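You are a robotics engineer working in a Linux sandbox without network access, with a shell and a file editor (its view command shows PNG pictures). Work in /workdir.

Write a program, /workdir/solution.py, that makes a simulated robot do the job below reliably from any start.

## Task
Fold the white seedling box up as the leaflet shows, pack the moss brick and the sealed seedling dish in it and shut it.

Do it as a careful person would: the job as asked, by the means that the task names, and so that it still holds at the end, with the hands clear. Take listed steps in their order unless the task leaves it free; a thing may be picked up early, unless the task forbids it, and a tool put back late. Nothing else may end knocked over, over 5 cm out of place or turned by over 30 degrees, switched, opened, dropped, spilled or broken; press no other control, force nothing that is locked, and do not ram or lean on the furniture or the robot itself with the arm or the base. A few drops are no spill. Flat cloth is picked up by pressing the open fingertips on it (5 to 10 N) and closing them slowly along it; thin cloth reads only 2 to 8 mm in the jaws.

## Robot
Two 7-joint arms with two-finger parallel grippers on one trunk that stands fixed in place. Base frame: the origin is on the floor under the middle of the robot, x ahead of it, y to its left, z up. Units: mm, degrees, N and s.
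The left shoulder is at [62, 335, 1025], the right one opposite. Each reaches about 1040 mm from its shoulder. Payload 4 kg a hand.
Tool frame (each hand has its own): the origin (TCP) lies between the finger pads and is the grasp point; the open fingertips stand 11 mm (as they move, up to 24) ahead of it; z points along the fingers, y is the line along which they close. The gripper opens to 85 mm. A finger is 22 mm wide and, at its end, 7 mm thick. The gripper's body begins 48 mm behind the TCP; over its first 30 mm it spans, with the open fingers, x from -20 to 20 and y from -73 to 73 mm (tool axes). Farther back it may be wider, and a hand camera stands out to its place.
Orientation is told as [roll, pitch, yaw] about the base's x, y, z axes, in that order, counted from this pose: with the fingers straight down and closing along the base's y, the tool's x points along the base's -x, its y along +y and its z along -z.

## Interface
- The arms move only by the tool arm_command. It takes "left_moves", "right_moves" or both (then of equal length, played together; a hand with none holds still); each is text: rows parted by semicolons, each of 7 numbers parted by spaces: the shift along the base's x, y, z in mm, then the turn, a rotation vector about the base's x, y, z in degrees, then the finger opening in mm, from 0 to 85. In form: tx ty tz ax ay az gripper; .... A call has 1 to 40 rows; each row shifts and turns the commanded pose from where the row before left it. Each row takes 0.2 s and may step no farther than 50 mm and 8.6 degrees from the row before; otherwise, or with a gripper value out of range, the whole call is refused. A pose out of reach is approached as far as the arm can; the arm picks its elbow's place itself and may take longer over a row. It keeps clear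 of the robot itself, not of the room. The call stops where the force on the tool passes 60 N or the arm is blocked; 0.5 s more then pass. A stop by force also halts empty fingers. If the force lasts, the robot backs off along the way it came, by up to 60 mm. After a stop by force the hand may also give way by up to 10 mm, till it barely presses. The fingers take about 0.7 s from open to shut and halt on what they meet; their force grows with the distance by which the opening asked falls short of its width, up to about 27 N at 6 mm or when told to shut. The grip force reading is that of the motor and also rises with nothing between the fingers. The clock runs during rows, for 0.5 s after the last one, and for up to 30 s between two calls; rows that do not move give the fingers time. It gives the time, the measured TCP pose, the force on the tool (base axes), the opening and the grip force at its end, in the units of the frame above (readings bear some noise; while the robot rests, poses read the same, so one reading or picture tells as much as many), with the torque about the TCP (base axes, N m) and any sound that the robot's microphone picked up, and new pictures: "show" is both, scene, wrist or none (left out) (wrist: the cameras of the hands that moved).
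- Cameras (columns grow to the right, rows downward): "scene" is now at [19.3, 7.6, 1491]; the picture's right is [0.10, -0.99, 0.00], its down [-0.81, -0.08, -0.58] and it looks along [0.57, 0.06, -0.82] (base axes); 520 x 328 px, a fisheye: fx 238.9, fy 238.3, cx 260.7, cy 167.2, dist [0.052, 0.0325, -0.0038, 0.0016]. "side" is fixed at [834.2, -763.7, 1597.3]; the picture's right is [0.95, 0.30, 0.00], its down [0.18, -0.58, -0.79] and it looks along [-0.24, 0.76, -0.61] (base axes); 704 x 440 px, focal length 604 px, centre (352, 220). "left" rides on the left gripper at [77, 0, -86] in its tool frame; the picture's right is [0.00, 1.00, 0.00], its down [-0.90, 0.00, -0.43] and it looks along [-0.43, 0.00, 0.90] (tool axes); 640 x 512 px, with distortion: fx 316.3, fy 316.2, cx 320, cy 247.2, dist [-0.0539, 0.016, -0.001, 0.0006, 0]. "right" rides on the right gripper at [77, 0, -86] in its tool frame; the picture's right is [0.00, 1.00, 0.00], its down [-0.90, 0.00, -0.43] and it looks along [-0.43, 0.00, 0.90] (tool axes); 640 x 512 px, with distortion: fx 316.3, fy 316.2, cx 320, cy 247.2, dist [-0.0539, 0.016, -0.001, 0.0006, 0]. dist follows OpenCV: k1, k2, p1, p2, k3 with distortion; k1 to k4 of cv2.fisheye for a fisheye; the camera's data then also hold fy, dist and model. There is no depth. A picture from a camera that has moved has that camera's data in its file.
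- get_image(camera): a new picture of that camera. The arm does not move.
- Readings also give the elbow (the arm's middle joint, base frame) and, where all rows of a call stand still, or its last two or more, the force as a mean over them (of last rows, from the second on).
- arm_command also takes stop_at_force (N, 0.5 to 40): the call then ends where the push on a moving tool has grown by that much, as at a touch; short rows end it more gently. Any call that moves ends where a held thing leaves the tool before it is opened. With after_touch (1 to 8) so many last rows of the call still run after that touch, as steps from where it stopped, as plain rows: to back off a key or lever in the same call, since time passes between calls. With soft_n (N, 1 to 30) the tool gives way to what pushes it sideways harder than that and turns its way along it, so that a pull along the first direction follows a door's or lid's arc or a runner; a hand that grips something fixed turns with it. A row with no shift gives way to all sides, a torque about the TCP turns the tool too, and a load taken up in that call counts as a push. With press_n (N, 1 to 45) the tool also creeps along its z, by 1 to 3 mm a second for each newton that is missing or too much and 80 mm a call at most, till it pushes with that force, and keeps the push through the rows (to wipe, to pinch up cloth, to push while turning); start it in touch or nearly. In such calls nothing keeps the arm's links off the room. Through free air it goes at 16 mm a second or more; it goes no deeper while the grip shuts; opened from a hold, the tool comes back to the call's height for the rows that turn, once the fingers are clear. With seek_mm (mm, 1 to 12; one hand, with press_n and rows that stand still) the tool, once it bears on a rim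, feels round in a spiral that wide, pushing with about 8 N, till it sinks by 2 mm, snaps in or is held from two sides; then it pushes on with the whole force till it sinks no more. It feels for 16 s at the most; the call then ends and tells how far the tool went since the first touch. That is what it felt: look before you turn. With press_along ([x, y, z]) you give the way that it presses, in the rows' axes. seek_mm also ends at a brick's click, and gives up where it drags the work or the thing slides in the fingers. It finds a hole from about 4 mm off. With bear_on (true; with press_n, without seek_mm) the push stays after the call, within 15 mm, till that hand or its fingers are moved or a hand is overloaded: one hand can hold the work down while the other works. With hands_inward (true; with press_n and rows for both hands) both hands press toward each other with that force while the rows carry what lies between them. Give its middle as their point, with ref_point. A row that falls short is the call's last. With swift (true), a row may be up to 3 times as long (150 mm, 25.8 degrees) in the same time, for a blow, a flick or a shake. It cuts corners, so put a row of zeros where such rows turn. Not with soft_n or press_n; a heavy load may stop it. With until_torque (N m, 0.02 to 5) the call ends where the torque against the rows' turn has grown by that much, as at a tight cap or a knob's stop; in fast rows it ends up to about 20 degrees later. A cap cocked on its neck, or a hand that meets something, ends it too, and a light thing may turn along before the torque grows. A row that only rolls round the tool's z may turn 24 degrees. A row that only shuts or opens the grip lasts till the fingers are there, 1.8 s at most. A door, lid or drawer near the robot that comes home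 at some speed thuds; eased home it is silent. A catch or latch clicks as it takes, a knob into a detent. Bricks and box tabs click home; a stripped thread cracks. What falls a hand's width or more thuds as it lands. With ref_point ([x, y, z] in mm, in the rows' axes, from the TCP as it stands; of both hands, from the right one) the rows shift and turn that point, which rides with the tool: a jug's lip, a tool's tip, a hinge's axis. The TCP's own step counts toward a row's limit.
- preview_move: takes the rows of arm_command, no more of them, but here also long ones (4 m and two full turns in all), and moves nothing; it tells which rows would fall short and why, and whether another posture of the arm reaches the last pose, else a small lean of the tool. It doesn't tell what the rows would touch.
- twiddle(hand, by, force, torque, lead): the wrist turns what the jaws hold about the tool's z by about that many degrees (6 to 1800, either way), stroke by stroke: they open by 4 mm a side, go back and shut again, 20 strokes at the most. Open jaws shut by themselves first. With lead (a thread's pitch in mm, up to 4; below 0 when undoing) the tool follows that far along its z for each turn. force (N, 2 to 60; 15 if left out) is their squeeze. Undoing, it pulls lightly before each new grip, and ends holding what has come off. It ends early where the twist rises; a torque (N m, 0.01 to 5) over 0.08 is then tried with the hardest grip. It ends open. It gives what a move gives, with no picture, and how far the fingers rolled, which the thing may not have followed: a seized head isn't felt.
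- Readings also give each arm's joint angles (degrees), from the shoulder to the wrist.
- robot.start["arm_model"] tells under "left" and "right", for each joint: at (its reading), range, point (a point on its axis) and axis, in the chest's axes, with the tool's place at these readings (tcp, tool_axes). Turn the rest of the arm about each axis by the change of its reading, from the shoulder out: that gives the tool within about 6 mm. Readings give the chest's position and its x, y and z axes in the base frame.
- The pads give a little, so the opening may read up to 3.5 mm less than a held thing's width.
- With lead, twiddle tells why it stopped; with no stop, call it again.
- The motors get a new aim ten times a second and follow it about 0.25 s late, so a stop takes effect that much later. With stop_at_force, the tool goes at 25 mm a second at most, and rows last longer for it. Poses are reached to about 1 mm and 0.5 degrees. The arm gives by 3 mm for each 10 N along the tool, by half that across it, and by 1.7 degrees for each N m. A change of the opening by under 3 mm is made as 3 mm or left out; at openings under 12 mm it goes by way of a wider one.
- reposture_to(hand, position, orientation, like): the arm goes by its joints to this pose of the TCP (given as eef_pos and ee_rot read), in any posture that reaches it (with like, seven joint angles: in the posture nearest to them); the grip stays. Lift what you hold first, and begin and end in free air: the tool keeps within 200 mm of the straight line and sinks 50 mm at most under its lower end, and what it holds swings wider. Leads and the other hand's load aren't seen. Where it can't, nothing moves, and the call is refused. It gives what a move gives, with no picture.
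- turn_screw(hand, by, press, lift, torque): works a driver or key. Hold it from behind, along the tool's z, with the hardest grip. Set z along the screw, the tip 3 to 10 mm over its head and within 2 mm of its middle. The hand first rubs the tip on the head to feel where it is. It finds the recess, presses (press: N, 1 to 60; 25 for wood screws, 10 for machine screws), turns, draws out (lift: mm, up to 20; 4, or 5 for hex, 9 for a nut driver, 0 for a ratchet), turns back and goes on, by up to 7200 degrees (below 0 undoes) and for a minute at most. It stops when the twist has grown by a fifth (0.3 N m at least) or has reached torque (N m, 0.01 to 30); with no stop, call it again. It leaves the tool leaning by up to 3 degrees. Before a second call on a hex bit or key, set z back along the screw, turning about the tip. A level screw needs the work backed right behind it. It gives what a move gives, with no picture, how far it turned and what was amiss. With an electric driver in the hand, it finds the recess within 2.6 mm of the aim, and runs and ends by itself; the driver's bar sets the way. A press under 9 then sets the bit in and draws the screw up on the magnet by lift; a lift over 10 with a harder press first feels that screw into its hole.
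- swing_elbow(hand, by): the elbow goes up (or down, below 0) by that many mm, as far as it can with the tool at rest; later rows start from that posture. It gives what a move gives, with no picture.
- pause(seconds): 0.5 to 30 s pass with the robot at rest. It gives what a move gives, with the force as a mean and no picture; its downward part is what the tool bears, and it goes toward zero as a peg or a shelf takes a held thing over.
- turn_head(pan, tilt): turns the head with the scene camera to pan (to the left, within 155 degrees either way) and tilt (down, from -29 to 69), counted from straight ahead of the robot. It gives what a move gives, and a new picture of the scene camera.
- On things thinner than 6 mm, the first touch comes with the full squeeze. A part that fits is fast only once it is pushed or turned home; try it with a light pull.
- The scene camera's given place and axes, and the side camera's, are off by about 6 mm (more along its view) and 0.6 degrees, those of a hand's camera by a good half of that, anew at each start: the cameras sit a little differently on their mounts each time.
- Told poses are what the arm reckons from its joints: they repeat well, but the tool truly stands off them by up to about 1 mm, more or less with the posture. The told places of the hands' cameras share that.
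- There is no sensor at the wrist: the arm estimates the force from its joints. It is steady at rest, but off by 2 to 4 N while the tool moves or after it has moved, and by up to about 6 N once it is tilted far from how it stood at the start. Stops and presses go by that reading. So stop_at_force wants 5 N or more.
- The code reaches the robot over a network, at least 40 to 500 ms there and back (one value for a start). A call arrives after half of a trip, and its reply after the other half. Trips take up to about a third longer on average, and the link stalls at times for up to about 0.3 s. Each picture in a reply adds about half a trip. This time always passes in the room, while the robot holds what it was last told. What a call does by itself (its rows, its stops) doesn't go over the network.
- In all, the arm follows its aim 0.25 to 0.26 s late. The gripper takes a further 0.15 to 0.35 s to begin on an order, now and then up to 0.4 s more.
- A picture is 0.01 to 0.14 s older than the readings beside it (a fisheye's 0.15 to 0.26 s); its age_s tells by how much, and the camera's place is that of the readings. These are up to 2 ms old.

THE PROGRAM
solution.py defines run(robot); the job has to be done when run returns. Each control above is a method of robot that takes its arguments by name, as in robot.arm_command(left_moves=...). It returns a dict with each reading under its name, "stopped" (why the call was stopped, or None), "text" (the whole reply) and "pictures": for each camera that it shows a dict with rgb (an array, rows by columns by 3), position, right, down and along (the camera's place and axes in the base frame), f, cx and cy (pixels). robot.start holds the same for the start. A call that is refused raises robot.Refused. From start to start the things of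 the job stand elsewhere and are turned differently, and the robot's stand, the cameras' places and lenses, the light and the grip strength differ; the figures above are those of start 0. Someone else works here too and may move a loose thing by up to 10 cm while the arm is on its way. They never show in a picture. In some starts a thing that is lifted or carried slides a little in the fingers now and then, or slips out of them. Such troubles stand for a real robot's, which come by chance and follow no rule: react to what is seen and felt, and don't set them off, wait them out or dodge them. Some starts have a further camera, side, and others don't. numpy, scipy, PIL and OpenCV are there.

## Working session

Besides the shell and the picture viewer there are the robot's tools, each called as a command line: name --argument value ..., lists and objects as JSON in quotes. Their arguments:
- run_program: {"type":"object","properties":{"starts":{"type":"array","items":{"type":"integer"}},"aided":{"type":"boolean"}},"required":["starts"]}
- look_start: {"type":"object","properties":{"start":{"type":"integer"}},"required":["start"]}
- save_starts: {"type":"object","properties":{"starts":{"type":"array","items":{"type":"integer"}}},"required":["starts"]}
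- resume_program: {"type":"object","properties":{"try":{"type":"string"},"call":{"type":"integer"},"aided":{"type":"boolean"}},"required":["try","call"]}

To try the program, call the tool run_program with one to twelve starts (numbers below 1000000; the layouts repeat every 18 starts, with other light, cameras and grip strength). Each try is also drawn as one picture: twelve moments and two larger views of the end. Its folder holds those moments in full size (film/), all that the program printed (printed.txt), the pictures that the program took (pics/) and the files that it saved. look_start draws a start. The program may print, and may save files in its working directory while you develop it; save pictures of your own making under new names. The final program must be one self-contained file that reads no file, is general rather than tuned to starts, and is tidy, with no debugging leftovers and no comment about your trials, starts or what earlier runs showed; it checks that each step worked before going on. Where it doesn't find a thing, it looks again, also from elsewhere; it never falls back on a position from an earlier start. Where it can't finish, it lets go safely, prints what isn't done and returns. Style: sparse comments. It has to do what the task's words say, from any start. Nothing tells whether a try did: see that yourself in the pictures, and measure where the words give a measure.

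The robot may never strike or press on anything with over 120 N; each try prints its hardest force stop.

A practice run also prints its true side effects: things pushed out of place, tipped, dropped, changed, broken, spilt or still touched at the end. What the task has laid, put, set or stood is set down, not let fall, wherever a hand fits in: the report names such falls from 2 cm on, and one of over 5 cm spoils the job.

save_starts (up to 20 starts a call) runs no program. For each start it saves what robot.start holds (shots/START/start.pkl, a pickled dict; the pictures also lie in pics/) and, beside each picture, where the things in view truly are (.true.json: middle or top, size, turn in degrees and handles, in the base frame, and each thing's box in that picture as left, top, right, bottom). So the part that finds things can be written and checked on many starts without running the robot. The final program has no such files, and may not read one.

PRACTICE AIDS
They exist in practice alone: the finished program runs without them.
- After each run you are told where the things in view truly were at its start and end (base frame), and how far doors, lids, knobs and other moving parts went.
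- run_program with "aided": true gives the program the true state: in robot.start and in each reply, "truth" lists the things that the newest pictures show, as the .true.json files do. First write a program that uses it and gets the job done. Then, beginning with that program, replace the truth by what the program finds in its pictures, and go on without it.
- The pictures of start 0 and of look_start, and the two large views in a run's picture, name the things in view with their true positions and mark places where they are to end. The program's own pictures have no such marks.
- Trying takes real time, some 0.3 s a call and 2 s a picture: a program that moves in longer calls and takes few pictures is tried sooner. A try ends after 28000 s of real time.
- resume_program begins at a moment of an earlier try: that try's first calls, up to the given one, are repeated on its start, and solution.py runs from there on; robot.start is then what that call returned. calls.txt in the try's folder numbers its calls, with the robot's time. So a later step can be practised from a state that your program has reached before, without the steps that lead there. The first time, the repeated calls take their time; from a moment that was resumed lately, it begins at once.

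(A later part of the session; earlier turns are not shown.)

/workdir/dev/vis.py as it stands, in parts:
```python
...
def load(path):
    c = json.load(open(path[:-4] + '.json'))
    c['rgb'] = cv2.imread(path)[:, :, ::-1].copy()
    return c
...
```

```bash
cd /workdir && cat src/c_box.py src/f_steps.py src/x_dev.py
```

```text
# ---------------------------------------------------------------- the box

HALF_U, HALF_V, WALL, RIDGE, INNER_WALL = 86.5, 66.5, 41.0, 7.0, 38.0
LID_U, LID, WING, FLAP, CARD = 82.0, 122.8, 33.0, 32.7, 2.8
LID_FOLD = HALF_V + WALL
FLAP_FOLD = LID_FOLD + LID

Panel = namedtuple('Panel', 'parent fold outward corners cut')


def blank_panels():
    """Each panel as it lies flat: its fold, its corners and which of its edges are cut."""
    def whole(parent, fold, outward, half, cut):
        corners = half + [(-u, v) for u, v in half[::-1]]
        return Panel(parent, fold, outward, corners, cut + cut[-2::-1] + '0')

    panels = {
        'floor': whole(None, (0, 0), (0, 1), [(HALF_U, -HALF_V), (HALF_U, HALF_V)], '00'),
        'front': whole('floor', (0, -HALF_V), (0, -1), [(87.3, -HALF_V), (87.3, -107.5)], '10'),
        'top': whole('front', (0, -107.5), (0, -1), [(85, -107.5), (85, -114.5)], '00'),
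        'inner': whole('top', (0, -114.5), (0, -1), [(83, -114.5), (80, -152.5)], '10'),
        'back': whole('floor', (0, HALF_V), (0, 1), [(HALF_U, HALF_V), (HALF_U, LID_FOLD)], '10'),
        'lid': whole('back', (0, LID_FOLD), (0, 1), [(LID_U, LID_FOLD), (LID_U, FLAP_FOLD)], '00'),
        'flap': whole('lid', (0, FLAP_FOLD), (0, 1), [(77, FLAP_FOLD), (66, FLAP_FOLD + FLAP)], '11'),
    }
    for h, s in SIDE.items():
        def half(parent, fold, outward, corners, cut):
            return Panel(parent, (s * fold[0], fold[1]), (s * outward[0], outward[1]),
                         [(s * u, v) for u, v in corners], cut)
        panels[h + ' side'] = half('floor', (HALF_U, 0), (1, 0), [
            (HALF_U, -63.2), (127.5, -63.2), (127.5, 63.2), (HALF_U, 63.2)], '0100')
        panels[h + ' front ear'] = half(h + ' side', (0, -63.2), (0, -1), [
            (88.5, -63.2), (88.5, -115), (115.5, -115), (125.5, -95), (125.5, -63.2)], '11110')
        panels[h + ' back ear'] = half(h + ' side', (0, 63.2), (0, 1), [
            (88.5, 63.2), (88.5, 110.5), (117.5, 110.5), (125.5, 91), (125.5, 63.2)], '11110')
        panels[h + ' wing'] = half('lid', (LID_U, 0), (1, 0), [
            (LID_U, 112), (88, 114), (105, 130), (115, 150), (115, 211), (LID_U, 223)], '011110')
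    return panels


PANELS = blank_panels()


class Box:
    """Where the box is and how far each panel is folded. Tipped, it lies on its back wall."""

    def __init__(self, place):
        self.place = np.array(place, float)
        self.angle = dict.fromkeys(PANELS, 0.0)
        self.tipped = False

    def least(self, ending):
        return min(angle for name, angle in self.angle.items() if name.endswith(ending))


# ---------------------------------------------------------------- folding

TIP_CORNERS = np.array([[x, s * y, z] for x in (-11, 11) for s in (-1, 1) for y, z in ((7, 0), (13, -6))], float)


def first_corner(R, normal):
    """The corner of the shut fingertips that first meets a face with this normal."""
    return TIP_CORNERS[np.argmin(TIP_CORNERS @ R.T @ normal)]


def front_point(front, top, inner, along, off=1.5):
    """(v, z) of a point on the outside of the inner front wall."""
    v, z = -HALF_V, CARD / 2
    for angle, length in ((front, WALL), (front + top, RIDGE), (front + top + inner, along)):
        c, s = cs(angle)
        v, z = v - length * c, z + length * s
    return v - off * s, z - off * c


def lid_point(*parts):
    """(v, z) of a point on the outside of the lid or its flap, from (angle, length) of each panel."""
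    v, z, total = HALF_V, CARD / 2, 0
    for angle, length in parts:
        total += angle
        c, s = cs(total)
        v, z = v + length * c, z + length * s
    return np.array([v + CARD / 2 * s, z - CARD / 2 * c])


class Folder:
    """The folds, each written for hand `a` on the +u side of a mirrored frame."""

    def __init__(self, arms, eyes):
        self.arms, self.eyes = arms, eyes

    @property
    def box(self):
        return self.eyes.box

    def frame(self, a):
        return Frame(self.box.place, a)

    def look(self, a, *hands, **expected):
        self.eyes.look(hands or SIDE, {name.replace('_', ' '): angle for name, angle in expected.items()})
        return self.frame(a)

    def home(self, a, v=30, height=150):
        w = self.frame(a)
        self.arms.travel({w.a: w(135, v, height, tool(0, 10)), w.b: w(-135, v, height, tool(180, -10))}, height - 30)
        for h in SIDE:
            self.arms.mind_elbow(h)

    def hold(self, h, pose, force):
        """Come down on the card, feeling for anything in the way, and keep it pressed to the table."""
        self.arms.move(h, pose._replace(p=np.r_[pose.p[:2], self.arms.aim[h].p[2]]))
        if self.arms.move(h, pose, stop_at_force=12) and self.arms.measured(h).p[2] > pose.p[2] + 6:
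            raise Trouble('something is under the holding hand')
        self.arms.bear(h, force)

    def pinned(self, a, *hands):
        """The frame of a box that is held; it must still be where the holding hand expected it."""
        before = self.box.place.copy()
        w = self.look(a, *hands)
        if np.hypot(*(self.box.place - before)[:2]) > 9 or abs(wrap(self.box.place[2] - before[2])) > 6:
            raise Trouble('the box has been moved')
        return w

    def let_go(self, h, rise=85):
        g = min(85, self.arms.aim[h].g + 8)
        self.arms.free(h, self.arms.shifted(h, 15 * Z, g), self.arms.shifted(h, rise * Z, g))

    def crease(self, h, at, width, start, end):
        """Raise a flat panel by its edge, then bend it to `end`. at(r, z, lean): r runs out from the fold."""
        arms = self.arms
        if start < 22:
            arms.move(h, at(width + 8, 70), at(width + 5, 8), at(width + 3.5, -2))
            arc = [at(3.5 + width * cs(t)[0], width * cs(t)[1]) for t in range(8, 49, 8)]
            inward = unit(at(0, 0).p - at(10, 0).p)
            arms.move(h, *[at(width + 3.5, -2)] * 6, *arc, press_n=15, press_along=inward.tolist())
            arms.free(h, at(width + 12, 26))
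        else:
            arms.move(h, at(width + 12, 70))

        def against(t):
            c, s = cs(t)
            if t <= 90:
                return at((width - 3 * c) * c + 1.5 * s, width * s - 11, max(0, t - 50) / 4)
            r = width - 11
            return at(r * c + 1.5 * s, 1.5 + r * s - 1.5 * c, np.clip(min((t - 50) / 4, (170 - t) / 2), 0, 20))

        arms.move(h, at(width + 8, 2), *map(against, range(20, end, 10)), against(end), against(end))
        back = [against(t) for t in (150, 120, 100, 85) if t < end]
        arms.free(h, *back, at(15 if end > 160 else 40, 35, 15), at(40, 90, 10))

    def fold_side(self, a):
        w = self.frame(a)
        holder = tool(180, -22)
        self.arms.travel({w.a: w(150, 0, 100, tool(0)), w.b: w(-35, 0, 90, holder, 50, OUTER)}, 85)
        w = self.look(a)
        self.hold(w.b, w(-35, 0, 7, holder, 50, OUTER), 36)
        w = self.pinned(a, a)
        self.crease(a, lambda r, z, lean=0: w(HALF_U + r, 0, z, tool(0, lean), 0, INNER),
                    WALL, self.box.angle[a + ' side'], 141)
        self.let_go(w.b)
        self.eyes.look([a], {a + ' side': 68})

    def fold_ears(self, a):
        arms, w = self.arms, self.frame(a)
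        holder, R = tool(180, -25), tool(0, 10)
        arms.travel({w.a: w(125, 0, 100, R), w.b: w(-40, 0, 90, holder, 20, OUTER)}, 85)
        w = self.look(a)
        self.hold(w.b, w(-40, 0, 7, holder, 20, OUTER), 36)
        w = self.pinned(a, a)
        for end, name in ((-1, a + ' front ear'), (1, a + ' back ear')):
            if self.box.angle[name] > 84:
                continue
            sweep = [(125, 97, 18), (90, 97, 14), (65, 90, 10), (50, 65, 9), (50, 42, 9), (58, 26, 9),
                     (67, 18, 9), (73, 16, 9), (73, 16, 9), (48, 14, 12), (44, 14, 30), (44, 14, 80)]
            arms.free(a, w(125, end * 97, 80, R), *[w(u, end * v, z, R) for u, v, z in sweep])
        arms.move(a, w(110, 0, 100, R))
        self.let_go(w.b)
        self.eyes.look([a], {a + ' front ear': 90, a + ' back ear': 90})

    def raise_front(self, a):
        """Pry the inner wall off the table, then lift the front wall by it."""
        arms, w = self.arms, self.frame(a)
        holder = tool(90, 0, 30)

        def at(v, z, lean=0):
            return w(0, v, z, tool(90, 0, -lean), 0, OUTER)

        arms.travel({w.a: at(-165, 100), w.b: w(0, 5, 100, holder, 44, OUTER)}, 90)
        w = self.look(a)
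        self.hold(w.b, w(0, 5, 7, holder, 44, OUTER), 42)
        w = self.pinned(a)
        if self.box.angle['inner'] < 18:
            arms.move(a, at(-162, 8), at(-158, -1.5), at(-152, -1.5), at(-143, -1.5))
            was = 0
            for angles, dip in (((0, 0, 0, 4, 10, 18, 26), 5), ((32, 38, 44, 50, 52), 32)):
                arc = [w.way(0, -39 * (cs(t)[0] - cs(was)[0]), 39 * (cs(t)[1] - cs(was)[1])) for t in angles]
                arms.move(a, *[arms.shifted(a, by) for by in arc], press_n=18,
                          press_along=w.way(0, cs(dip)[0], -cs(dip)[1]).tolist())
                was = angles[-1]
            arms.free(a, at(-156, 36), at(-180, 36))
            self.eyes.look([a], {'inner': 22})

        rest = self.box.angle['inner']
        bent = 1.4 * rest + 6

        def lift(front, top, inner, back=0):
            if front + top + inner < 70:
                v, z = front_point(front, top, inner, INNER_WALL, 0) + 9 * np.array([cs(20)[1], -cs(20)[0]])
            else:
                v, z = front_point(front, top, inner, 31)
            return at(v - back, max(z, 8.5), 20)

        for q in [(0, 1, rest, 12), (0, 1, rest), (10, 5, bent - 3), *[(t, 7, bent) for t in (22, 34, 46, 58, 70, 80)],
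                  (55, 4, rest + 6), (35, 2, rest, 10)]:
            arms.move(a, lift(*q))
            self.note('lift', a)
        arms.free(a, at(-150, 110, 10))
        self.let_go(w.b, 90)
        self.eyes.look(SIDE, {'front': 33, 'inner': 30, 'top': 4})

    def hold_ears(self, a):
        """Stand both sides up and keep them so by pressing on the back ears."""
        arms, w = self.arms, self.frame(a)

        def on_ear(side, up):
            c, s = cs(side)
            return w(46 - (HALF_U + 33 * c - 41 * s), 64, CARD / 2 + 33 * s + 41 * c + up, tool(90, 0, 12), 85)

        def on_side(u, z):
            return w(u, 10, z, tool(0, 15), 0, INNER)

        arms.travel({w.a: on_side(125, 100), w.b: on_ear(63, 55)}, 95)
        w = self.look(a)
        start = self.box.angle[w.b + ' side']
        arms.play({w.b: [on_ear(start, up) for up in (40, 10, -3)], w.a: [on_side(120, 80), on_side(120, 25), on_side(106, 25)]})
        arms.play({w.b: [on_ear(side, -3) for side in np.linspace(start, 90, 5)[1:]],
                   w.a: [on_side(u, 25) for u in (98, 93, 88, 85)]})
        arms.bear(w.b, 32)
        arms.free(a, on_side(110, 30), on_side(120, 100))

    def roll_front(self, a):
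        """Roll the front wall over the ears, squeeze it flat and press its tabs into the slots."""
        arms = self.arms
        self.hold_ears(a)
        w = self.frame(a)
        arms.travel({a: w(50, -120, 110, tool(0, 12))}, 90)
        self.eyes.look([a], {'left side': 91, 'right side': 91, 'front': 22})
        w = self.frame(a)

        def finger(v, z, back=0, g=0, u=25, out=8):
            return w(u, v, z, tool(0, out, back), g)

        def wipe(top, inner, along, back, deep):
            c, s = cs(90 + top + inner)
            normal, R = np.array([0, -s, -c]), tool(0, 8, back)
            return finger(*front_point(90, top, inner, along, CARD / 2 - deep - R @ first_corner(R, normal) @ normal), back)

        # The finger always slides outward along the card: sliding inward bends the wrong crease.
        arms.move(a, finger(-165, 90, -10), finger(-160, 30, -18), finger(-138, 34, -18), finger(-118, 42, -15),
                  finger(-98, 50, -9), finger(-82, 56, -3))
        self.note('roll', a)
        for q in [(5, 22, 9, 0, 1), (13, 37, 12, 2, 4), (27, 39, 15, 6, 4.5), (41, 39, 18, 10, 4), (55, 39, 21, 13, 3.5),
                  (69, 39, 24, 15, 3.5), (83, 39, 27, 15, 3.5), (96, 41, 30, 15, 4)]:
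            arms.move(a, wipe(*q))
            self.note('roll', a)
        for q in [(-41, 44, 10, 0), (-48, 48, 10, 14), (-55, 49, 10, 24), (-61, 50, 10, 32), (-61, 38, 3, 30),
                  (-60, 34, 0, 19), (-60, 27, 0, 16), (-61, 21, 0, 13, 35, 15), (-61.5, 17, 0, 13, 45, 22)]:
            arms.move(a, finger(*q), finger(*q))
            self.note('straddle', a)
        arms.grip(a, 0)
        self.note('squeezed', a)
        if not 6 < arms.width(a) < 12:
            raise Trouble('the front wall is not between the fingers')
        self.let_go(w.b, 55)
        R = tool(90, -20)
        arms.free(w.b, w(-40, 40, 95, tool(90, -15, 8)), w(-40, -60, 75, R), w(-40, -60, 54, R))
        arms.move(a, arms.shifted(a, -3 * Z))
        for force in (25, 45):
            arms.bear(w.b, force)
            self.note('press', w.b)
        arms.grip(a, 26)
        self.note('open', w.b)
        arms.free(w.b, arms.shifted(w.b, 50 * Z))
        arms.free(a, arms.shifted(a, w.way(20, 0, 75)))
        self.eyes.look(SIDE, {'front': 89, 'top': 85, 'inner': 95})

    def raise_back(self, a):
        """Hold the back wall down and tip the tray up against it."""
        arms, w = self.arms, self.frame(a)
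        holder, R = tool(90, 0, 36), tool(90, 0, -20)

        def on_front(angle, far=131, high=30):
            c, s = cs(angle)
            return w(0, HALF_V - far * c + high * s, CARD / 2 + far * s + high * c, R, 0, OUTER)

        arms.travel({w.a: on_front(0, 150, 100), w.b: w(0, 103, 90, holder, 40, OUTER)}, 90)
        w = self.look(a)
        self.hold(w.b, w(0, 103, 7, holder, 40, OUTER), 30)
        w = self.pinned(a)
        arms.free(a, on_front(0, 150, 70), on_front(0, 145), *[on_front(t) for t in range(0, 91, 5)], on_front(90),
                  *[on_front(t, 134) for t in (80, 70, 60, 50, 42)], on_front(40, 175))
        self.box.tipped = True
        self.let_go(w.b, 110)
        self.eyes.look(SIDE, {'back': 37})

    def fold_wing(self, a):
        w = self.frame(a)
        holder = tool(180, -25)
        self.arms.travel({w.a: w(140, 180, 100, tool(0)), w.b: w(-35, 180, 90, holder, 30, OUTER)}, 85)
        w = self.look(a)
        self.hold(w.b, w(-35, 180, 7, holder, 30, OUTER), 36)
        w = self.pinned(a, a)
        self.crease(a, lambda r, z, lean=0: w(LID_U + r, 180, z, tool(0, lean), 0, INNER),
                    WING, self.box.angle[a + ' wing'], 185)
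        self.let_go(w.b)
        self.eyes.look([a], {a + ' wing': 91})

    def fold_flap(self, a):
        """Only a light crease: the flap's spring is what keeps the lid shut."""
        w = self.frame(a)
        holder = tool(0, 30)
        self.arms.travel({w.b: w(-30, 270, 100, tool(90)), w.a: w(32, 155, 90, holder, 20, OUTER)}, 85)
        w = self.look(a)
        self.hold(w.a, w(32, 155, 7, holder, 20, OUTER), 36)
        w = self.pinned(a, w.b)
        self.crease(w.b, lambda r, z, lean=0: w(-18, FLAP_FOLD + r, z, tool(90, 0, lean), 0, INNER),
                    FLAP, self.box.angle['flap'], 100)
        self.arms.travel({w.b: w(-110, 220, 110, tool(135))})
        self.let_go(w.a)
        self.eyes.look(SIDE, {'flap': 47})

    def set_tray_down(self, h):
        arms, w = self.arms, self.frame(h)
        R = tool(90)
        arms.travel({h: w(0, 60, 160, R)}, 150)
        arms.move(h, w(0, 28, 60, R))
        arms.move(h, w(0, 28, 5, R), step=6)
        self.box.tipped = False
        arms.free(h, w(0, 0, 140, R))

    def shut_lid(self, a):
        arms, w = self.arms, self.frame(a)
        b, upright = w.b, tool(90, 0, 6)

        def on_side(out, g):
            return w(HALF_U, -35 - out * cs(25)[1], 26 + out * cs(25)[0], tool(270, 0, -25), g)

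        def behind(back, lid, along=110, shift=(0, 0)):
            return w(-45, *lid_point((back, WALL), (lid, along)) + shift, upright, 0, INNER)

        def on_corner(lid):
            return behind(90, lid, 124.2, (-9, -0.5))

        def on_flap(lid, flap, up=0):
            v, z = lid_point((90, WALL), (lid, LID), (flap, 20))
            return w(35, v, z + up, tool(270, 10, -10), 0, INNER)

        def backstop(v, z):
            return w(0, v, z, tool(90, 0, 12), 80, INNER)

        arms.travel({a: on_side(90, 30), b: w(-60, 215, 190, upright)}, 170)
        w = self.look(a)
        arms.move(a, on_side(0, 30))
        arms.grip(a, 0)
        arms.move(a, arms.shifted(a, -4 * Z))
        start = self.box.angle['back']
        arms.move(b, behind(start, 0, 124, (20, 70)), behind(start, 0, 124, (20, -14)),
                  *[behind(t, 0, 124, (0, -14)) for t in np.linspace(start, 87, 8)],
                  *[behind(90, t) for t in range(0, 39, 6)], behind(90, 37, 117), behind(90, 38, 125), on_corner(38), on_corner(38))
        self.note('seated', b)
        arms.grip(a, 20)
        arms.free(a, on_side(40, 20), w(150, -100, 110, tool(270, 0, -25)))
        arms.move(b, on_corner(44), on_corner(50))
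        self.note('50', b)
        arms.move(a, w(120, -90, 150, tool(270, 5, -14)), on_flap(50, 47, 25), on_flap(51, 58))
        self.note('taken', a)
        arms.move(b, arms.shifted(b, w.way(0, 5, 20)), w(-45, 60, 140, tool(90, 0, 12), 80),
                  backstop(90, 80), backstop(78, 32), backstop(67.5, 32))
        self.note('backstop', b)
        for q in [(56, 72), (62, 84), (68, 96), (72, 104), (76, 104), (78, 103)]:
            arms.move(a, on_flap(*q))
            self.note('tuck', a)
        arms.move(a, arms.shifted(a, w.way(0, -8, 1)))
        arms.move(a, arms.shifted(a, w.way(0, -4, 30)), w(20, -45, 80, tool(270)))
        self.note('off', a)
        if arms.move(a, w(20, -45, 42, tool(270)), stop_at_force=25) and arms.tip(a)[2] > TABLE + 50:
            raise Trouble('the flap is not inside the front wall')
        self.note('down', a)
        arms.play({a: [w(20, -45, 60, tool(270)), w(20, -65, 130, tool(270))], b: [backstop(90, 40), backstop(100, 130)]})
        self.eyes.look(SIDE, {'back': 88, 'lid': 92, 'flap': 87})

    def slide(self, goal, flat):
        """Press on the card with a fingertip of each hand and carry it over the table."""
        arms, start = self.arms, self.box.place
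        turn = wrap(goal[2] - start[2])
        centre, azimuth, apart = (54 * Y, 35, 55) if flat else (0 * Y, 0, 46)
        line = -90 - turn / 2 if flat else start[2]
        first = np.r_[start[:2] + (spin(start[2]) @ centre)[:2], line]
        last = np.r_[goal[:2] + (spin(goal[2]) @ centre)[:2], line + turn]
        R = tool(azimuth, 19)
        corner = first_corner(R, Z) * [1, azimuth > 0, 1]

        def both(t, z):
            return {h: Frame(first + (last - first) * t, h)(apart, 0, z, R, 0, corner) for h in SIDE}

        arms.travel(both(0, 90), 85)
        self.look('right')
        depth = {}
        for h in SIDE:
            arms.move(h, both(0, 20)[h])
            if not arms.move(h, both(0, -8)[h], stop_at_force=6):
                raise Trouble('no table under the card')
            depth[h] = arms.measured(h).p[2] - both(0, 0)[h].p[2] - 2.5
            self.note('touch %.1f' % (depth[h] + 2.5), h)
        n = int(max(np.hypot(*(last - first)[:2]) / 9, abs(turn) / 4)) + 1
        arms.play({h: [both(t, depth[h])[h] for t in (0, *np.linspace(0, 1, n + 1), 1)] for h in SIDE})
        for h in SIDE:
            self.note('slid', h)
        arms.play({h: [both(1, 20)[h], both(1, 100)[h]] for h in SIDE})
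        for h in SIDE:
            arms.settle(h)
        self.box.place = np.array(goal, float)
        self.look('right')


# ---- dev only
import pickle
np.set_printoptions(precision=1, suppress=True, linewidth=200)
TN = {'back wall': 'back', 'front wall': 'front', 'inner wall': 'inner', 'wall top': 'top', 'lid flap': 'flap', 'left lid wing': 'left wing', 'right lid wing': 'right wing'}
def sh(k): return ''.join(x[0] for x in k.split()) if ' ' in k else k[:3].upper()
class Tap:
    """Wraps the robot: keeps truth and logs."""
    def __init__(s, robot):
        s._r, s.start, s.Refused = robot, robot.start, robot.Refused
        s.T, s.was, s.log, s.n, s.fresh = {}, {}, [], 0, set()
        s.take(robot.start)
    def take(s, r):
        for t in r.get('truth') or []:
            k = t['name'].replace('white seedling box', '').strip(); k = TN.get(k, k)
            s.T[k] = t; s.fresh.add(k)
    def __getattr__(s, name):
        f = getattr(s._r, name)
        def call(**kw):
            r = f(**kw); s.n += 1
            s.take(r)
            if r.get('stopped') and 'as much as' not in r['stopped']: print('  STOP', s.n, r['stopped'][:90])
            for l in r['text'].split('\n'):
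                if 'short by' in l or any(x in l.lower() for x in ('sound', 'click', 'thud', 'heard')): print('  !!', s.n, l[:170])
            return r
        return call
    def state(s):
        T = s.T
        ang = {k: t['now'] for k, t in T.items() if 'now' in t}
        b = T['']; yaw = b['yaw']; tipped = b['tilt'] > 12
        if tipped:
            k, d = ('lid', 107.5) if 'lid' in s.fresh else ('back', 66.5)
            c = np.array(T[k]['pivot'], float) - spin(yaw) @ [0, d, 0]
        else: c = b['centre']
        return np.array([c[0], c[1], yaw], float), tipped, ang
    def changes(s):
        pl, tp, ang = s.state()
        out = ' '.join('%s %.0f' % (sh(k), a) for k, a in sorted(ang.items()) if abs(a - s.was.get(k, 0)) > 1.9)
        s.was.update({k: a for k, a in ang.items() if abs(a - s.was.get(k, 0)) > 1.9})
        if np.abs(pl - s.was.get('pl', 0)).max() > 1.1: out = '@%.0f,%.0f,%.0f ' % tuple(pl) + out; s.was['pl'] = pl
        return out
    def wide(s):
        s.fresh = set()
        s.get_image(camera='side' if 'side' in s.start['pictures'] else 'scene')
class TrueEyes:
    def __init__(s, tap, arms):
        s.tap, s.arms = tap, arms
        if '' not in tap.T: tap.wide()
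        pl, tp, ang = tap.state(); s.box = Box(pl); s.box.tipped = tp; s.box.angle.update(ang)
    def look(s, hands, expected):
        s.tap.fresh = set()
        pics = {h: s.tap.get_image(camera=h)['pictures'][h] for h in hands}
        if not s.tap.fresh >= {''} | set(expected): s.tap.wide()
        pl, tp, ang = s.tap.state()
        rec = dict(prior=(s.box.place.copy(), s.box.tipped, dict(s.box.angle)), expected=expected, true=(pl, tp, ang), fresh=s.tap.fresh,
                   things={k: t for k, t in s.tap.T.items() if 'now' not in t}, aim={h: tuple(s.arms.measured(h)) for h in SIDE}, n=s.tap.n,
                   pics={h: {**p, 'rgb': cv2.imencode('.png', p['rgb'])[1]} for h, p in pics.items()})
        with open('looks.pkl', 'ab') as f: pickle.dump(rec, f)
        s.box.place, s.box.tipped = pl, tp; s.box.angle.update(ang)
        c = s.tap.changes()
        if c: print(' look', s.tap.n, c)
VERBOSE = [0]
def note(self, what, h, edge=MIDDLE):
    if not VERBOSE[0]: return
    w = self.frame('right'); tap = self.arms.robot
    if VERBOSE[0] > 1: tap.wide()
    print('  ', tap.n, what, h[0], w.local(self.arms.tip(h, edge)), w.axes.T @ self.arms.force(h), 'g', self.arms.width(h), tap.changes() if VERBOSE[0] > 1 else '')
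Folder.note = note
def dev(robot, g=None):
    tap = Tap(robot); arms = Arms(tap)
    for h in SIDE:
        if arms.aim[h].g < 2: arms.aim[h] = arms.aim[h]._replace(g=0)
    return Folder(arms, TrueEyes(tap, arms))
def away(F):
    F.arms.robot.turn_head(pan=150, tilt=-20)
```

```bash
cd /workdir && ls runs | tail -8 && tail -5 runs/064_start13/calls.txt | cut -c1-200 && ls runs/064_start13 && cat dev/mock.py && cat dev/vis.py && ls shots shots/13 shots/13/pics
```

```text
057_start13
058_start13
059_start13
060_start13
061_start13
062_start13
063_start13
064_start13
165 201.3 s arm_command
166 202.5 s arm_command
167 202.6 s get_image
168 202.7 s get_image
169 205.6 s turn_head
calls.txt
film
film.png
looks.pkl
pics
printed.txt
solution.py
import sys, pickle, json, glob, runpy, numpy as np
from scipy.spatial.transform import Rotation as Rot
n=int(sys.argv[1]) if len(sys.argv)>1 else 13
M=runpy.run_path('/workdir/solution.py')
class Robot:
    class Refused(Exception): pass
    def __init__(s):
        s.start=pickle.load(open(f'/workdir/shots/{n}/start.pkl','rb'))
        s.start['truth']=[t for f in glob.glob(f'/workdir/shots/{n}/pics/*.true.json') for t in json.load(open(f))['things']]
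        s.r=dict(s.start); s.A=M['Arms'](s); s.rows=0
    def upd(s,h,p,R,g):
        s.r[h+'_eef_pos']=list(p); s.r[h+'_ee_rot']=list(Rot.from_matrix(R@M['RPY_ZERO']).as_euler('xyz',degrees=True))
        if g is not None: s.r[h+'_grip_width']=max(g,9.2) if g<1 and p[2]<800 else g
        _,_,st,roll=s.A.linkage[h].posture(p,R)
        s.r[h+'_joint angles']=list(s.r[h+'_joint angles'][:6])+[roll]
        if st>720 or abs(roll)>170: print('  mock:',h,'stretch %.0f roll %.0f'%(st,roll),p.round())
    def arm_command(s,**kw):
        for h in ('left','right'):
            if h+'_moves' in kw:
                rows=np.array([[float(x) for x in r.split()] for r in kw[h+'_moves'].split(';')])
                assert len(rows)<=40 and np.linalg.norm(rows[:,:3],axis=1).max()<=50 and np.linalg.norm(rows[:,3:6],axis=1).max()<=8.6 and 0<=rows[:,6].min() and rows[:,6].max()<=85
                p=np.array(s.r[h+'_eef_pos']); R=Rot.from_euler('xyz',s.r[h+'_ee_rot'],degrees=True).as_matrix()@M['RPY_ZERO']
                for r in rows: p=p+r[:3]; R=Rot.from_rotvec(r[3:6],degrees=True).as_matrix()@R
                s.upd(h,p,R,rows[-1,6])
        json.dumps(kw); s.r['clock']+=0.2*len(rows)+0.5
        return dict(s.r)
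    def __getattr__(s,k): return lambda **kw: (json.dumps(kw),dict(s.r))[1]
import os; os.chdir('/tmp')
M['run'](Robot())
import numpy as np, cv2, json
def load(path):
    c = json.load(open(path[:-4] + '.json'))
    c['rgb'] = cv2.imread(path)[:, :, ::-1].copy()
    return c
def project(c, P):
    P = np.asarray(P, float)
    d = P - np.array(c['position'])
    x, y, z = d @ np.array(c['right']), d @ np.array(c['down']), d @ np.array(c['along'])
    k = c.get('dist')
    if c.get('model') == 'fisheye':
        r = np.hypot(x, y) + 1e-9; t = np.arctan2(r, z)
        td = t * (1 + k[0]*t**2 + k[1]*t**4 + k[2]*t**6 + k[3]*t**8)
        a, b = x / r * td, y / r * td
    else:
        z = np.maximum(z, 1e-3)
        a, b = x / z, y / z
        if k is not None:
            r2 = np.minimum(a*a + b*b, 4); s = 1 + k[0]*r2 + k[1]*r2**2 + k[4]*r2**3
            a, b = a*s + 2*k[2]*a*b + k[3]*(r2 + 2*a*a), b*s + k[2]*(r2 + 2*b*b) + 2*k[3]*a*b
    return np.stack([c['cx'] + c['f']*a, c['cy'] + c.get('fy', c['f'])*b], -1)
def ortho(c, o, yaw, ur, vr, s):
    yaw = np.radians(yaw)
    u = np.array([np.cos(yaw), np.sin(yaw), 0]); v = np.array([-u[1], u[0], 0])
    U, V = np.meshgrid(np.arange(ur[0], ur[1], 1/s), np.arange(vr[1], vr[0], -1/s))
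    q = project(c, np.array(o) + U[..., None]*u + V[..., None]*v).astype(np.float32)
    return cv2.remap(c['rgb'], q[..., 0], q[..., 1], cv2.INTER_CUBIC)
def grid(im, ur, vr, s, st=20):
    im = im.copy()
    for a in range(int(np.ceil(ur[0]/st))*st, int(ur[1]), st):
        for b in range(int(np.ceil(vr[0]/st))*st, int(vr[1]), st):
            cv2.circle(im, (int((a-ur[0])*s), int((vr[1]-b)*s)), 1, (255,0,0), -1)
        cv2.putText(im, str(a), (int((a-ur[0])*s)-10, 12), 0, 0.4, (255,255,0))
    for b in range(int(np.ceil(vr[0]/st))*st, int(vr[1]), st):
        cv2.putText(im, str(b), (0, int((vr[1]-b)*s)+4), 0, 0.4, (255,255,0))
    return im
def save(n, im): cv2.imwrite(n, np.ascontiguousarray(im[:, :, ::-1]))
shots:
0
1
10
11
12
13
14
15
16
17
2
3
4
5
6
7
8
9

shots/13:
pics
start.pkl

shots/13/pics:
000_left.json
000_left.png
000_left.true.json
000_right.json
000_right.png
000_right.true.json
000_scene.json
000_scene.png
000_scene.true.json
000_side.json
000_side.png
000_side.true.json
```

```bash
cd /workdir && python3 - <<'E'
import json,glob
for n in range(18):
    T={}
    for f in glob.glob(f'shots/{n}/pics/*.true.json'):
        for t in json.load(open(f))['things']:
            T[t['name']]=t
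    if n==13:
        for k,t in T.items():
            if 'now' not in t: print({a:b for a,b in t.items() if a not in('box',)})
    print(n,[(k[:14],[round(x) for x in t.get('centre',t.get('top',[0,0,0]))[:2]],round(t.get('yaw',0))) for k,t in T.items() if 'now' not in t])
E
```

```text
0 [('white seedling', [496, 175], -43), ('moss brick', [679, 54], 31), ('white seedling', [497, 176], -43), ('sealed seedlin', [606, -26], -105), ('box leaflet', [812, 407], -49)]
1 [('white seedling', [604, 85], 77), ('moss brick', [793, -36], -151), ('white seedling', [602, 86], 77), ('sealed seedlin', [669, -187], -65), ('red vent plug', [810, -251], 135), ('orange float', [831, -329], 135)]
2 [('white seedling', [450, -210], -100), ('moss brick', [593, -421], 22), ('white seedling', [452, -211], -100), ('sealed seedlin', [388, -416], 162), ('red vent plug', [395, -600], 90), ('clear dome', [555, -590], -90), ('orange float', [355, -670], 90), ('black gauge tu', [425, -670], 90)]
3 [('white seedling', [434, 136], -75), ('moss brick', [615, -51], -32), ('white seedling', [436, 136], -75), ('sealed seedlin', [743, 52], -26), ('red vent plug', [739, -180], 135)]
4 [('white seedling', [535, -4], -8), ('moss brick', [497, -197], -144), ('white seedling', [536, -2], -8), ('sealed seedlin', [643, -217], 85), ('red vent plug', [739, -322], 135), ('orange float', [760, -400], 135)]
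5 [('white seedling', [435, -34], -76), ('moss brick', [709, -110], -62), ('white seedling', [436, -34], -76), ('sealed seedlin', [599, -234], -164), ('red vent plug', [693, -276], 135), ('box leaflet', [836, 197], -50)]
6 [('white seedling', [493, 127], 106), ('moss brick', [702, -97], 62), ('white seedling', [491, 127], 106), ('sealed seedlin', [393, -163], -93), ('red vent plug', [445, -335], 90), ('clear dome', [605, -390], -90)]
7 [('white seedling', [413, 76], -58), ('moss brick', [501, -96], -133), ('white seedling', [414, 77], -58), ('sealed seedlin', [567, -169], -145), ('box leaflet', [754, 353], -47), ('red vent plug', [693, -205], 135)]
8 [('white seedling', [419, 98], -78), ('moss brick', [743, 23], -45), ('white seedling', [420, 98], -78), ('sealed seedlin', [652, -47], -108), ('red vent plug', [739, -251], 135)]
9 [('white seedling', [417, 98], -89), ('moss brick', [580, -98], 123), ('white seedling', [419, 98], -89), ('sealed seedlin', [346, -94], 104), ('clear dome', [555, -340], -90), ('red vent plug', [395, -350], 90), ('black gauge tu', [425, -420], 90), ('orange float', [355, -420], 90)]
10 [('white seedling', [423, 139], -52), ('moss brick', [631, 66], 148), ('white seedling', [424, 141], -52), ('sealed seedlin', [501, -56], -82), ('box leaflet', [761, 435], -45), ('red vent plug', [739, -180], 135)]
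11 [('white seedling', [498, 238], -63), ('moss brick', [588, 35], 18), ('white seedling', [499, 239], -63), ('sealed seedlin', [785, 162], -120), ('box leaflet', [771, 498], -45)]
12 [('white seedling', [451, 204], -21), ('moss brick', [694, -1], 154), ('white seedling', [452, 206], -21), ('sealed seedlin', [716, 113], -140), ('box leaflet', [803, 404], -54)]
{'name': 'white seedling box', 'centre': [478.0, 129.0, 741.0], 'size': [173.0, 133.0, 3.0], 'yaw': -78.0, 'tilt': 0, 'foot_top_z': [740.0, 743.0]}
{'name': 'moss brick', 'centre': [712.0, -54.0, 748.0], 'size': [75.0, 48.0, 17.0], 'yaw': 27.0, 'tilt': 0, 'foot_top_z': [740.0, 757.0]}
{'name': 'white seedling box inside', 'top': [479.0, 129.0, 743.0], 'size': [146.0, 96.0], 'yaw': -78.0}
{'name': 'sealed seedling dish', 'centre': [546.0, -74.0, 748.0], 'size': [54.0, 54.0, 17.0], 'yaw': 115.0, 'tilt': 0, 'foot_top_z': [740.0, 757.0]}
{'name': 'red vent plug', 'centre': [774.0, -216.0, 750.0], 'size': [28.0, 28.0, 20.0], 'yaw': 135.0, 'tilt': 0, 'foot_top_z': [740.0, 760.0]}
13 [('white seedling', [478, 129], -78), ('moss brick', [712, -54], 27), ('white seedling', [479, 129], -78), ('sealed seedlin', [546, -74], 115), ('red vent plug', [774, -216], 135)]
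14 [('white seedling', [516, 142], -24), ('moss brick', [737, 76], 40), ('white seedling', [517, 143], -24), ('sealed seedlin', [606, -87], -21), ('red vent plug', [728, -170], 135)]
15 [('white seedling', [420, 136], -107), ('moss brick', [512, -129], -8), ('white seedling', [421, 135], -107), ('sealed seedlin', [668, -117], 83), ('clear dome', [605, -290], -90), ('red vent plug', [445, -300], 90)]
16 [('white seedling', [383, -232], -115), ('moss brick', [332, -479], 49), ('white seedling', [384, -232], -115), ('sealed seedlin', [600, -475], 46), ('clear dome', [505, -640], -90), ('red vent plug', [345, -650], 90), ('black gauge tu', [375, -720], 90)]
17 [('white seedling', [589, 48], -42), ('moss brick', [714, -130], 172), ('white seedling', [590, 49], -42), ('sealed seedlin', [581, -163], -62)]
```

View /workdir/shots/13/pics/000_side.png

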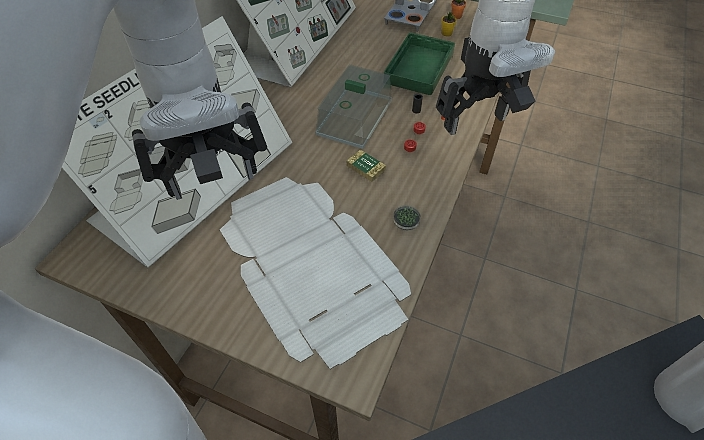

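```bash
cd /workdir && python3 - <<'E'
import pickle,runpy,numpy as np
M=runpy.run_path('solution.py')
class R: pass
r=R(); r.start=pickle.load(open('shots/13/start.pkl','rb'))
A=M['Arms'](r); L=A.linkage['right']
print(L.upper,L.fore,L.hand,L.shoulder,L.range.tolist())
print([k for k in r.start])
print({k:(v if k!='rgb' else v.shape) for k,v in r.start['pictures']['scene'].items()})
E
cat runs/064_start13/printed.txt | cut -c1-200 | tail -30; tail -12 runs/064_start13/solution.py
```

```text
420.7757716409061 314.51055626163014 309.5000323101759 [  59.8 -335.5 1024.9] [[-175.0, 175.0], [-126.0, 126.0], [-175.0, 175.0], [2.0, 145.0], [-175.0, 175.0], [-117.0, 117.0], [-175.0, 175.0]]
['stopped', 'text', 'clock', 'left_eef_pos', 'left_ee_rot', 'left_ft_force', 'left_moment', 'left_grip_width', 'left_gripper_force', 'left_joint angles', 'left_elbow', 'right_eef_pos', 'right_ee_rot', 'right_ft_force', 'right_moment', 'right_grip_width', 'right_gripper_force', 'right_joint angles', 'right_elbow', 'chest position', 'chest axes', 'head pan, tilt', 'pictures', 'arm_model']
{'position': array([  19.3,    3.1, 1490.4]), 'right': array([ 0., -1.,  0.]), 'down': array([-0.8, -0. , -0.6]), 'along': array([ 0.6,  0. , -0.8]), 'f': 238.9, 'cx': 260.7, 'cy': 167.2, 'fy': 238.3, 'dist': array([ 0.1,  0. , -0. ,  0. ]), 'model': 'fisheye', 'age_s': 0.227, 'rgb': (328, 520, 3)}
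 look 3 @464,120,-82 FRO 32 INN 20 lbe 86 lfe 86 ls 58 rbe 86 rfe 86 rs 57 TOP 2
 look 9 @466,125,-86 lbe 93 ls 92 rbe 82 rs 92
   11 roll r [ 24.9 -82.8  57.5] [ 1.4 -3.3  1. ] g 0.0 FRO 78 INN 26 lfe 89 rfe 89 TOP 6
   13 roll r [ 25.6 -71.   62.8] [ 1.8 -1.9  0.1] g 0.0 BAC 3 FRO 87
   15 roll r [ 24.2 -62.2  60.7] [ 3.  -8.9  3.8] g 0.0 FRO 91 INN 34 TOP 14
   17 roll r [ 23.5 -52.6  59. ] [ 1.4 -6.6  3.5] g 0.0 INN 39 TOP 23
   19 roll r [ 23.5 -45.   55.4] [ 0.7 -5.5  5.2] g 0.0 INN 42 TOP 35
   21 roll r [ 23.9 -39.2  49. ] [ 1.3 -3.2  5.5] g 0.0 TOP 50
   23 roll r [ 24.1 -35.9  40.8] [ 2.1 -1.6  6.6] g 0.0 TOP 64
   25 roll r [ 24.  -33.9  35.9] [ 1.5 -1.6  7.9] g 0.0 INN 47 TOP 67
   27 roll r [ 23.5 -34.   27.3] [2.6 0.7 7.9] g 0.0 INN 62
   29 straddle r [ 24.  -40.7  46.3] [0.1 1.5 1.4] g 0.0 FRO 80 INN 46 TOP 59
   31 straddle r [ 25.  -47.7  49. ] [0.7 2.  2.5] g 13.6 
   33 straddle r [ 24.9 -54.8  50.1] [0.4 0.6 3.6] g 23.6 FRO 78
   35 straddle r [ 25.1 -61.3  50.8] [1.9 0.2 3.3] g 31.6 FRO 75
  STOP 36 stopped in row 2 (right hand): the held thing left the tool; the commanded pose is now the
   38 straddle r [ 24.8 -59.8  40. ] [ 3.1 -0.5  6.8] g 30.4 FRO 90 INN 50 TOP 66
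   40 straddle r [ 24.8 -57.6  36.2] [2.5 0.5 7.7] g 21.6 BAC 1 INN 60
   42 straddle r [ 24.5 -59.5  31.4] [ 4.4 -3.  14.8] g 18.0 INN 78 TOP 68
   44 straddle r [ 31.3 -61.   22.8] [-3.6 -1.9  6.9] g 14.8 INN 98
   46 straddle r [ 43.  -60.9  16.4] [-3.   1.   2.6] g 13.6 INN 104
   48 squeezed r [ 43.5 -63.2  16.1] [-2.6 -1.5  3.7] g 9.2 INN 113
   53 press l [-39.8 -60.3  45.9] [-4.2 -3.1 23. ] g 0.0 @469,122,-86 lbe 86 ls 88 rbe 86
  !! 54 heard: click, click
   55 press l [-39.7 -59.4  43.8] [-5.7 -4.9 44.3] g 0.0 INN 96 rs 89 TOP 84
   57 open l [-39.4 -59.   43.4] [-5.3 -4.7 45. ] g 0.0 INN 89 TOP 90
def dev(robot, g=None):
    tap = Tap(robot); arms = Arms(tap)
    for h in SIDE:
        if arms.aim[h].g < 2: arms.aim[h] = arms.aim[h]._replace(g=0)
    return Folder(arms, TrueEyes(tap, arms))
def away(F):
    F.arms.robot.turn_head(pan=150, tilt=-20)
def run(robot):
    F = dev(robot); A = F.arms
    VERBOSE[0] = 2
    F.roll_front('right')
    away(F)
```

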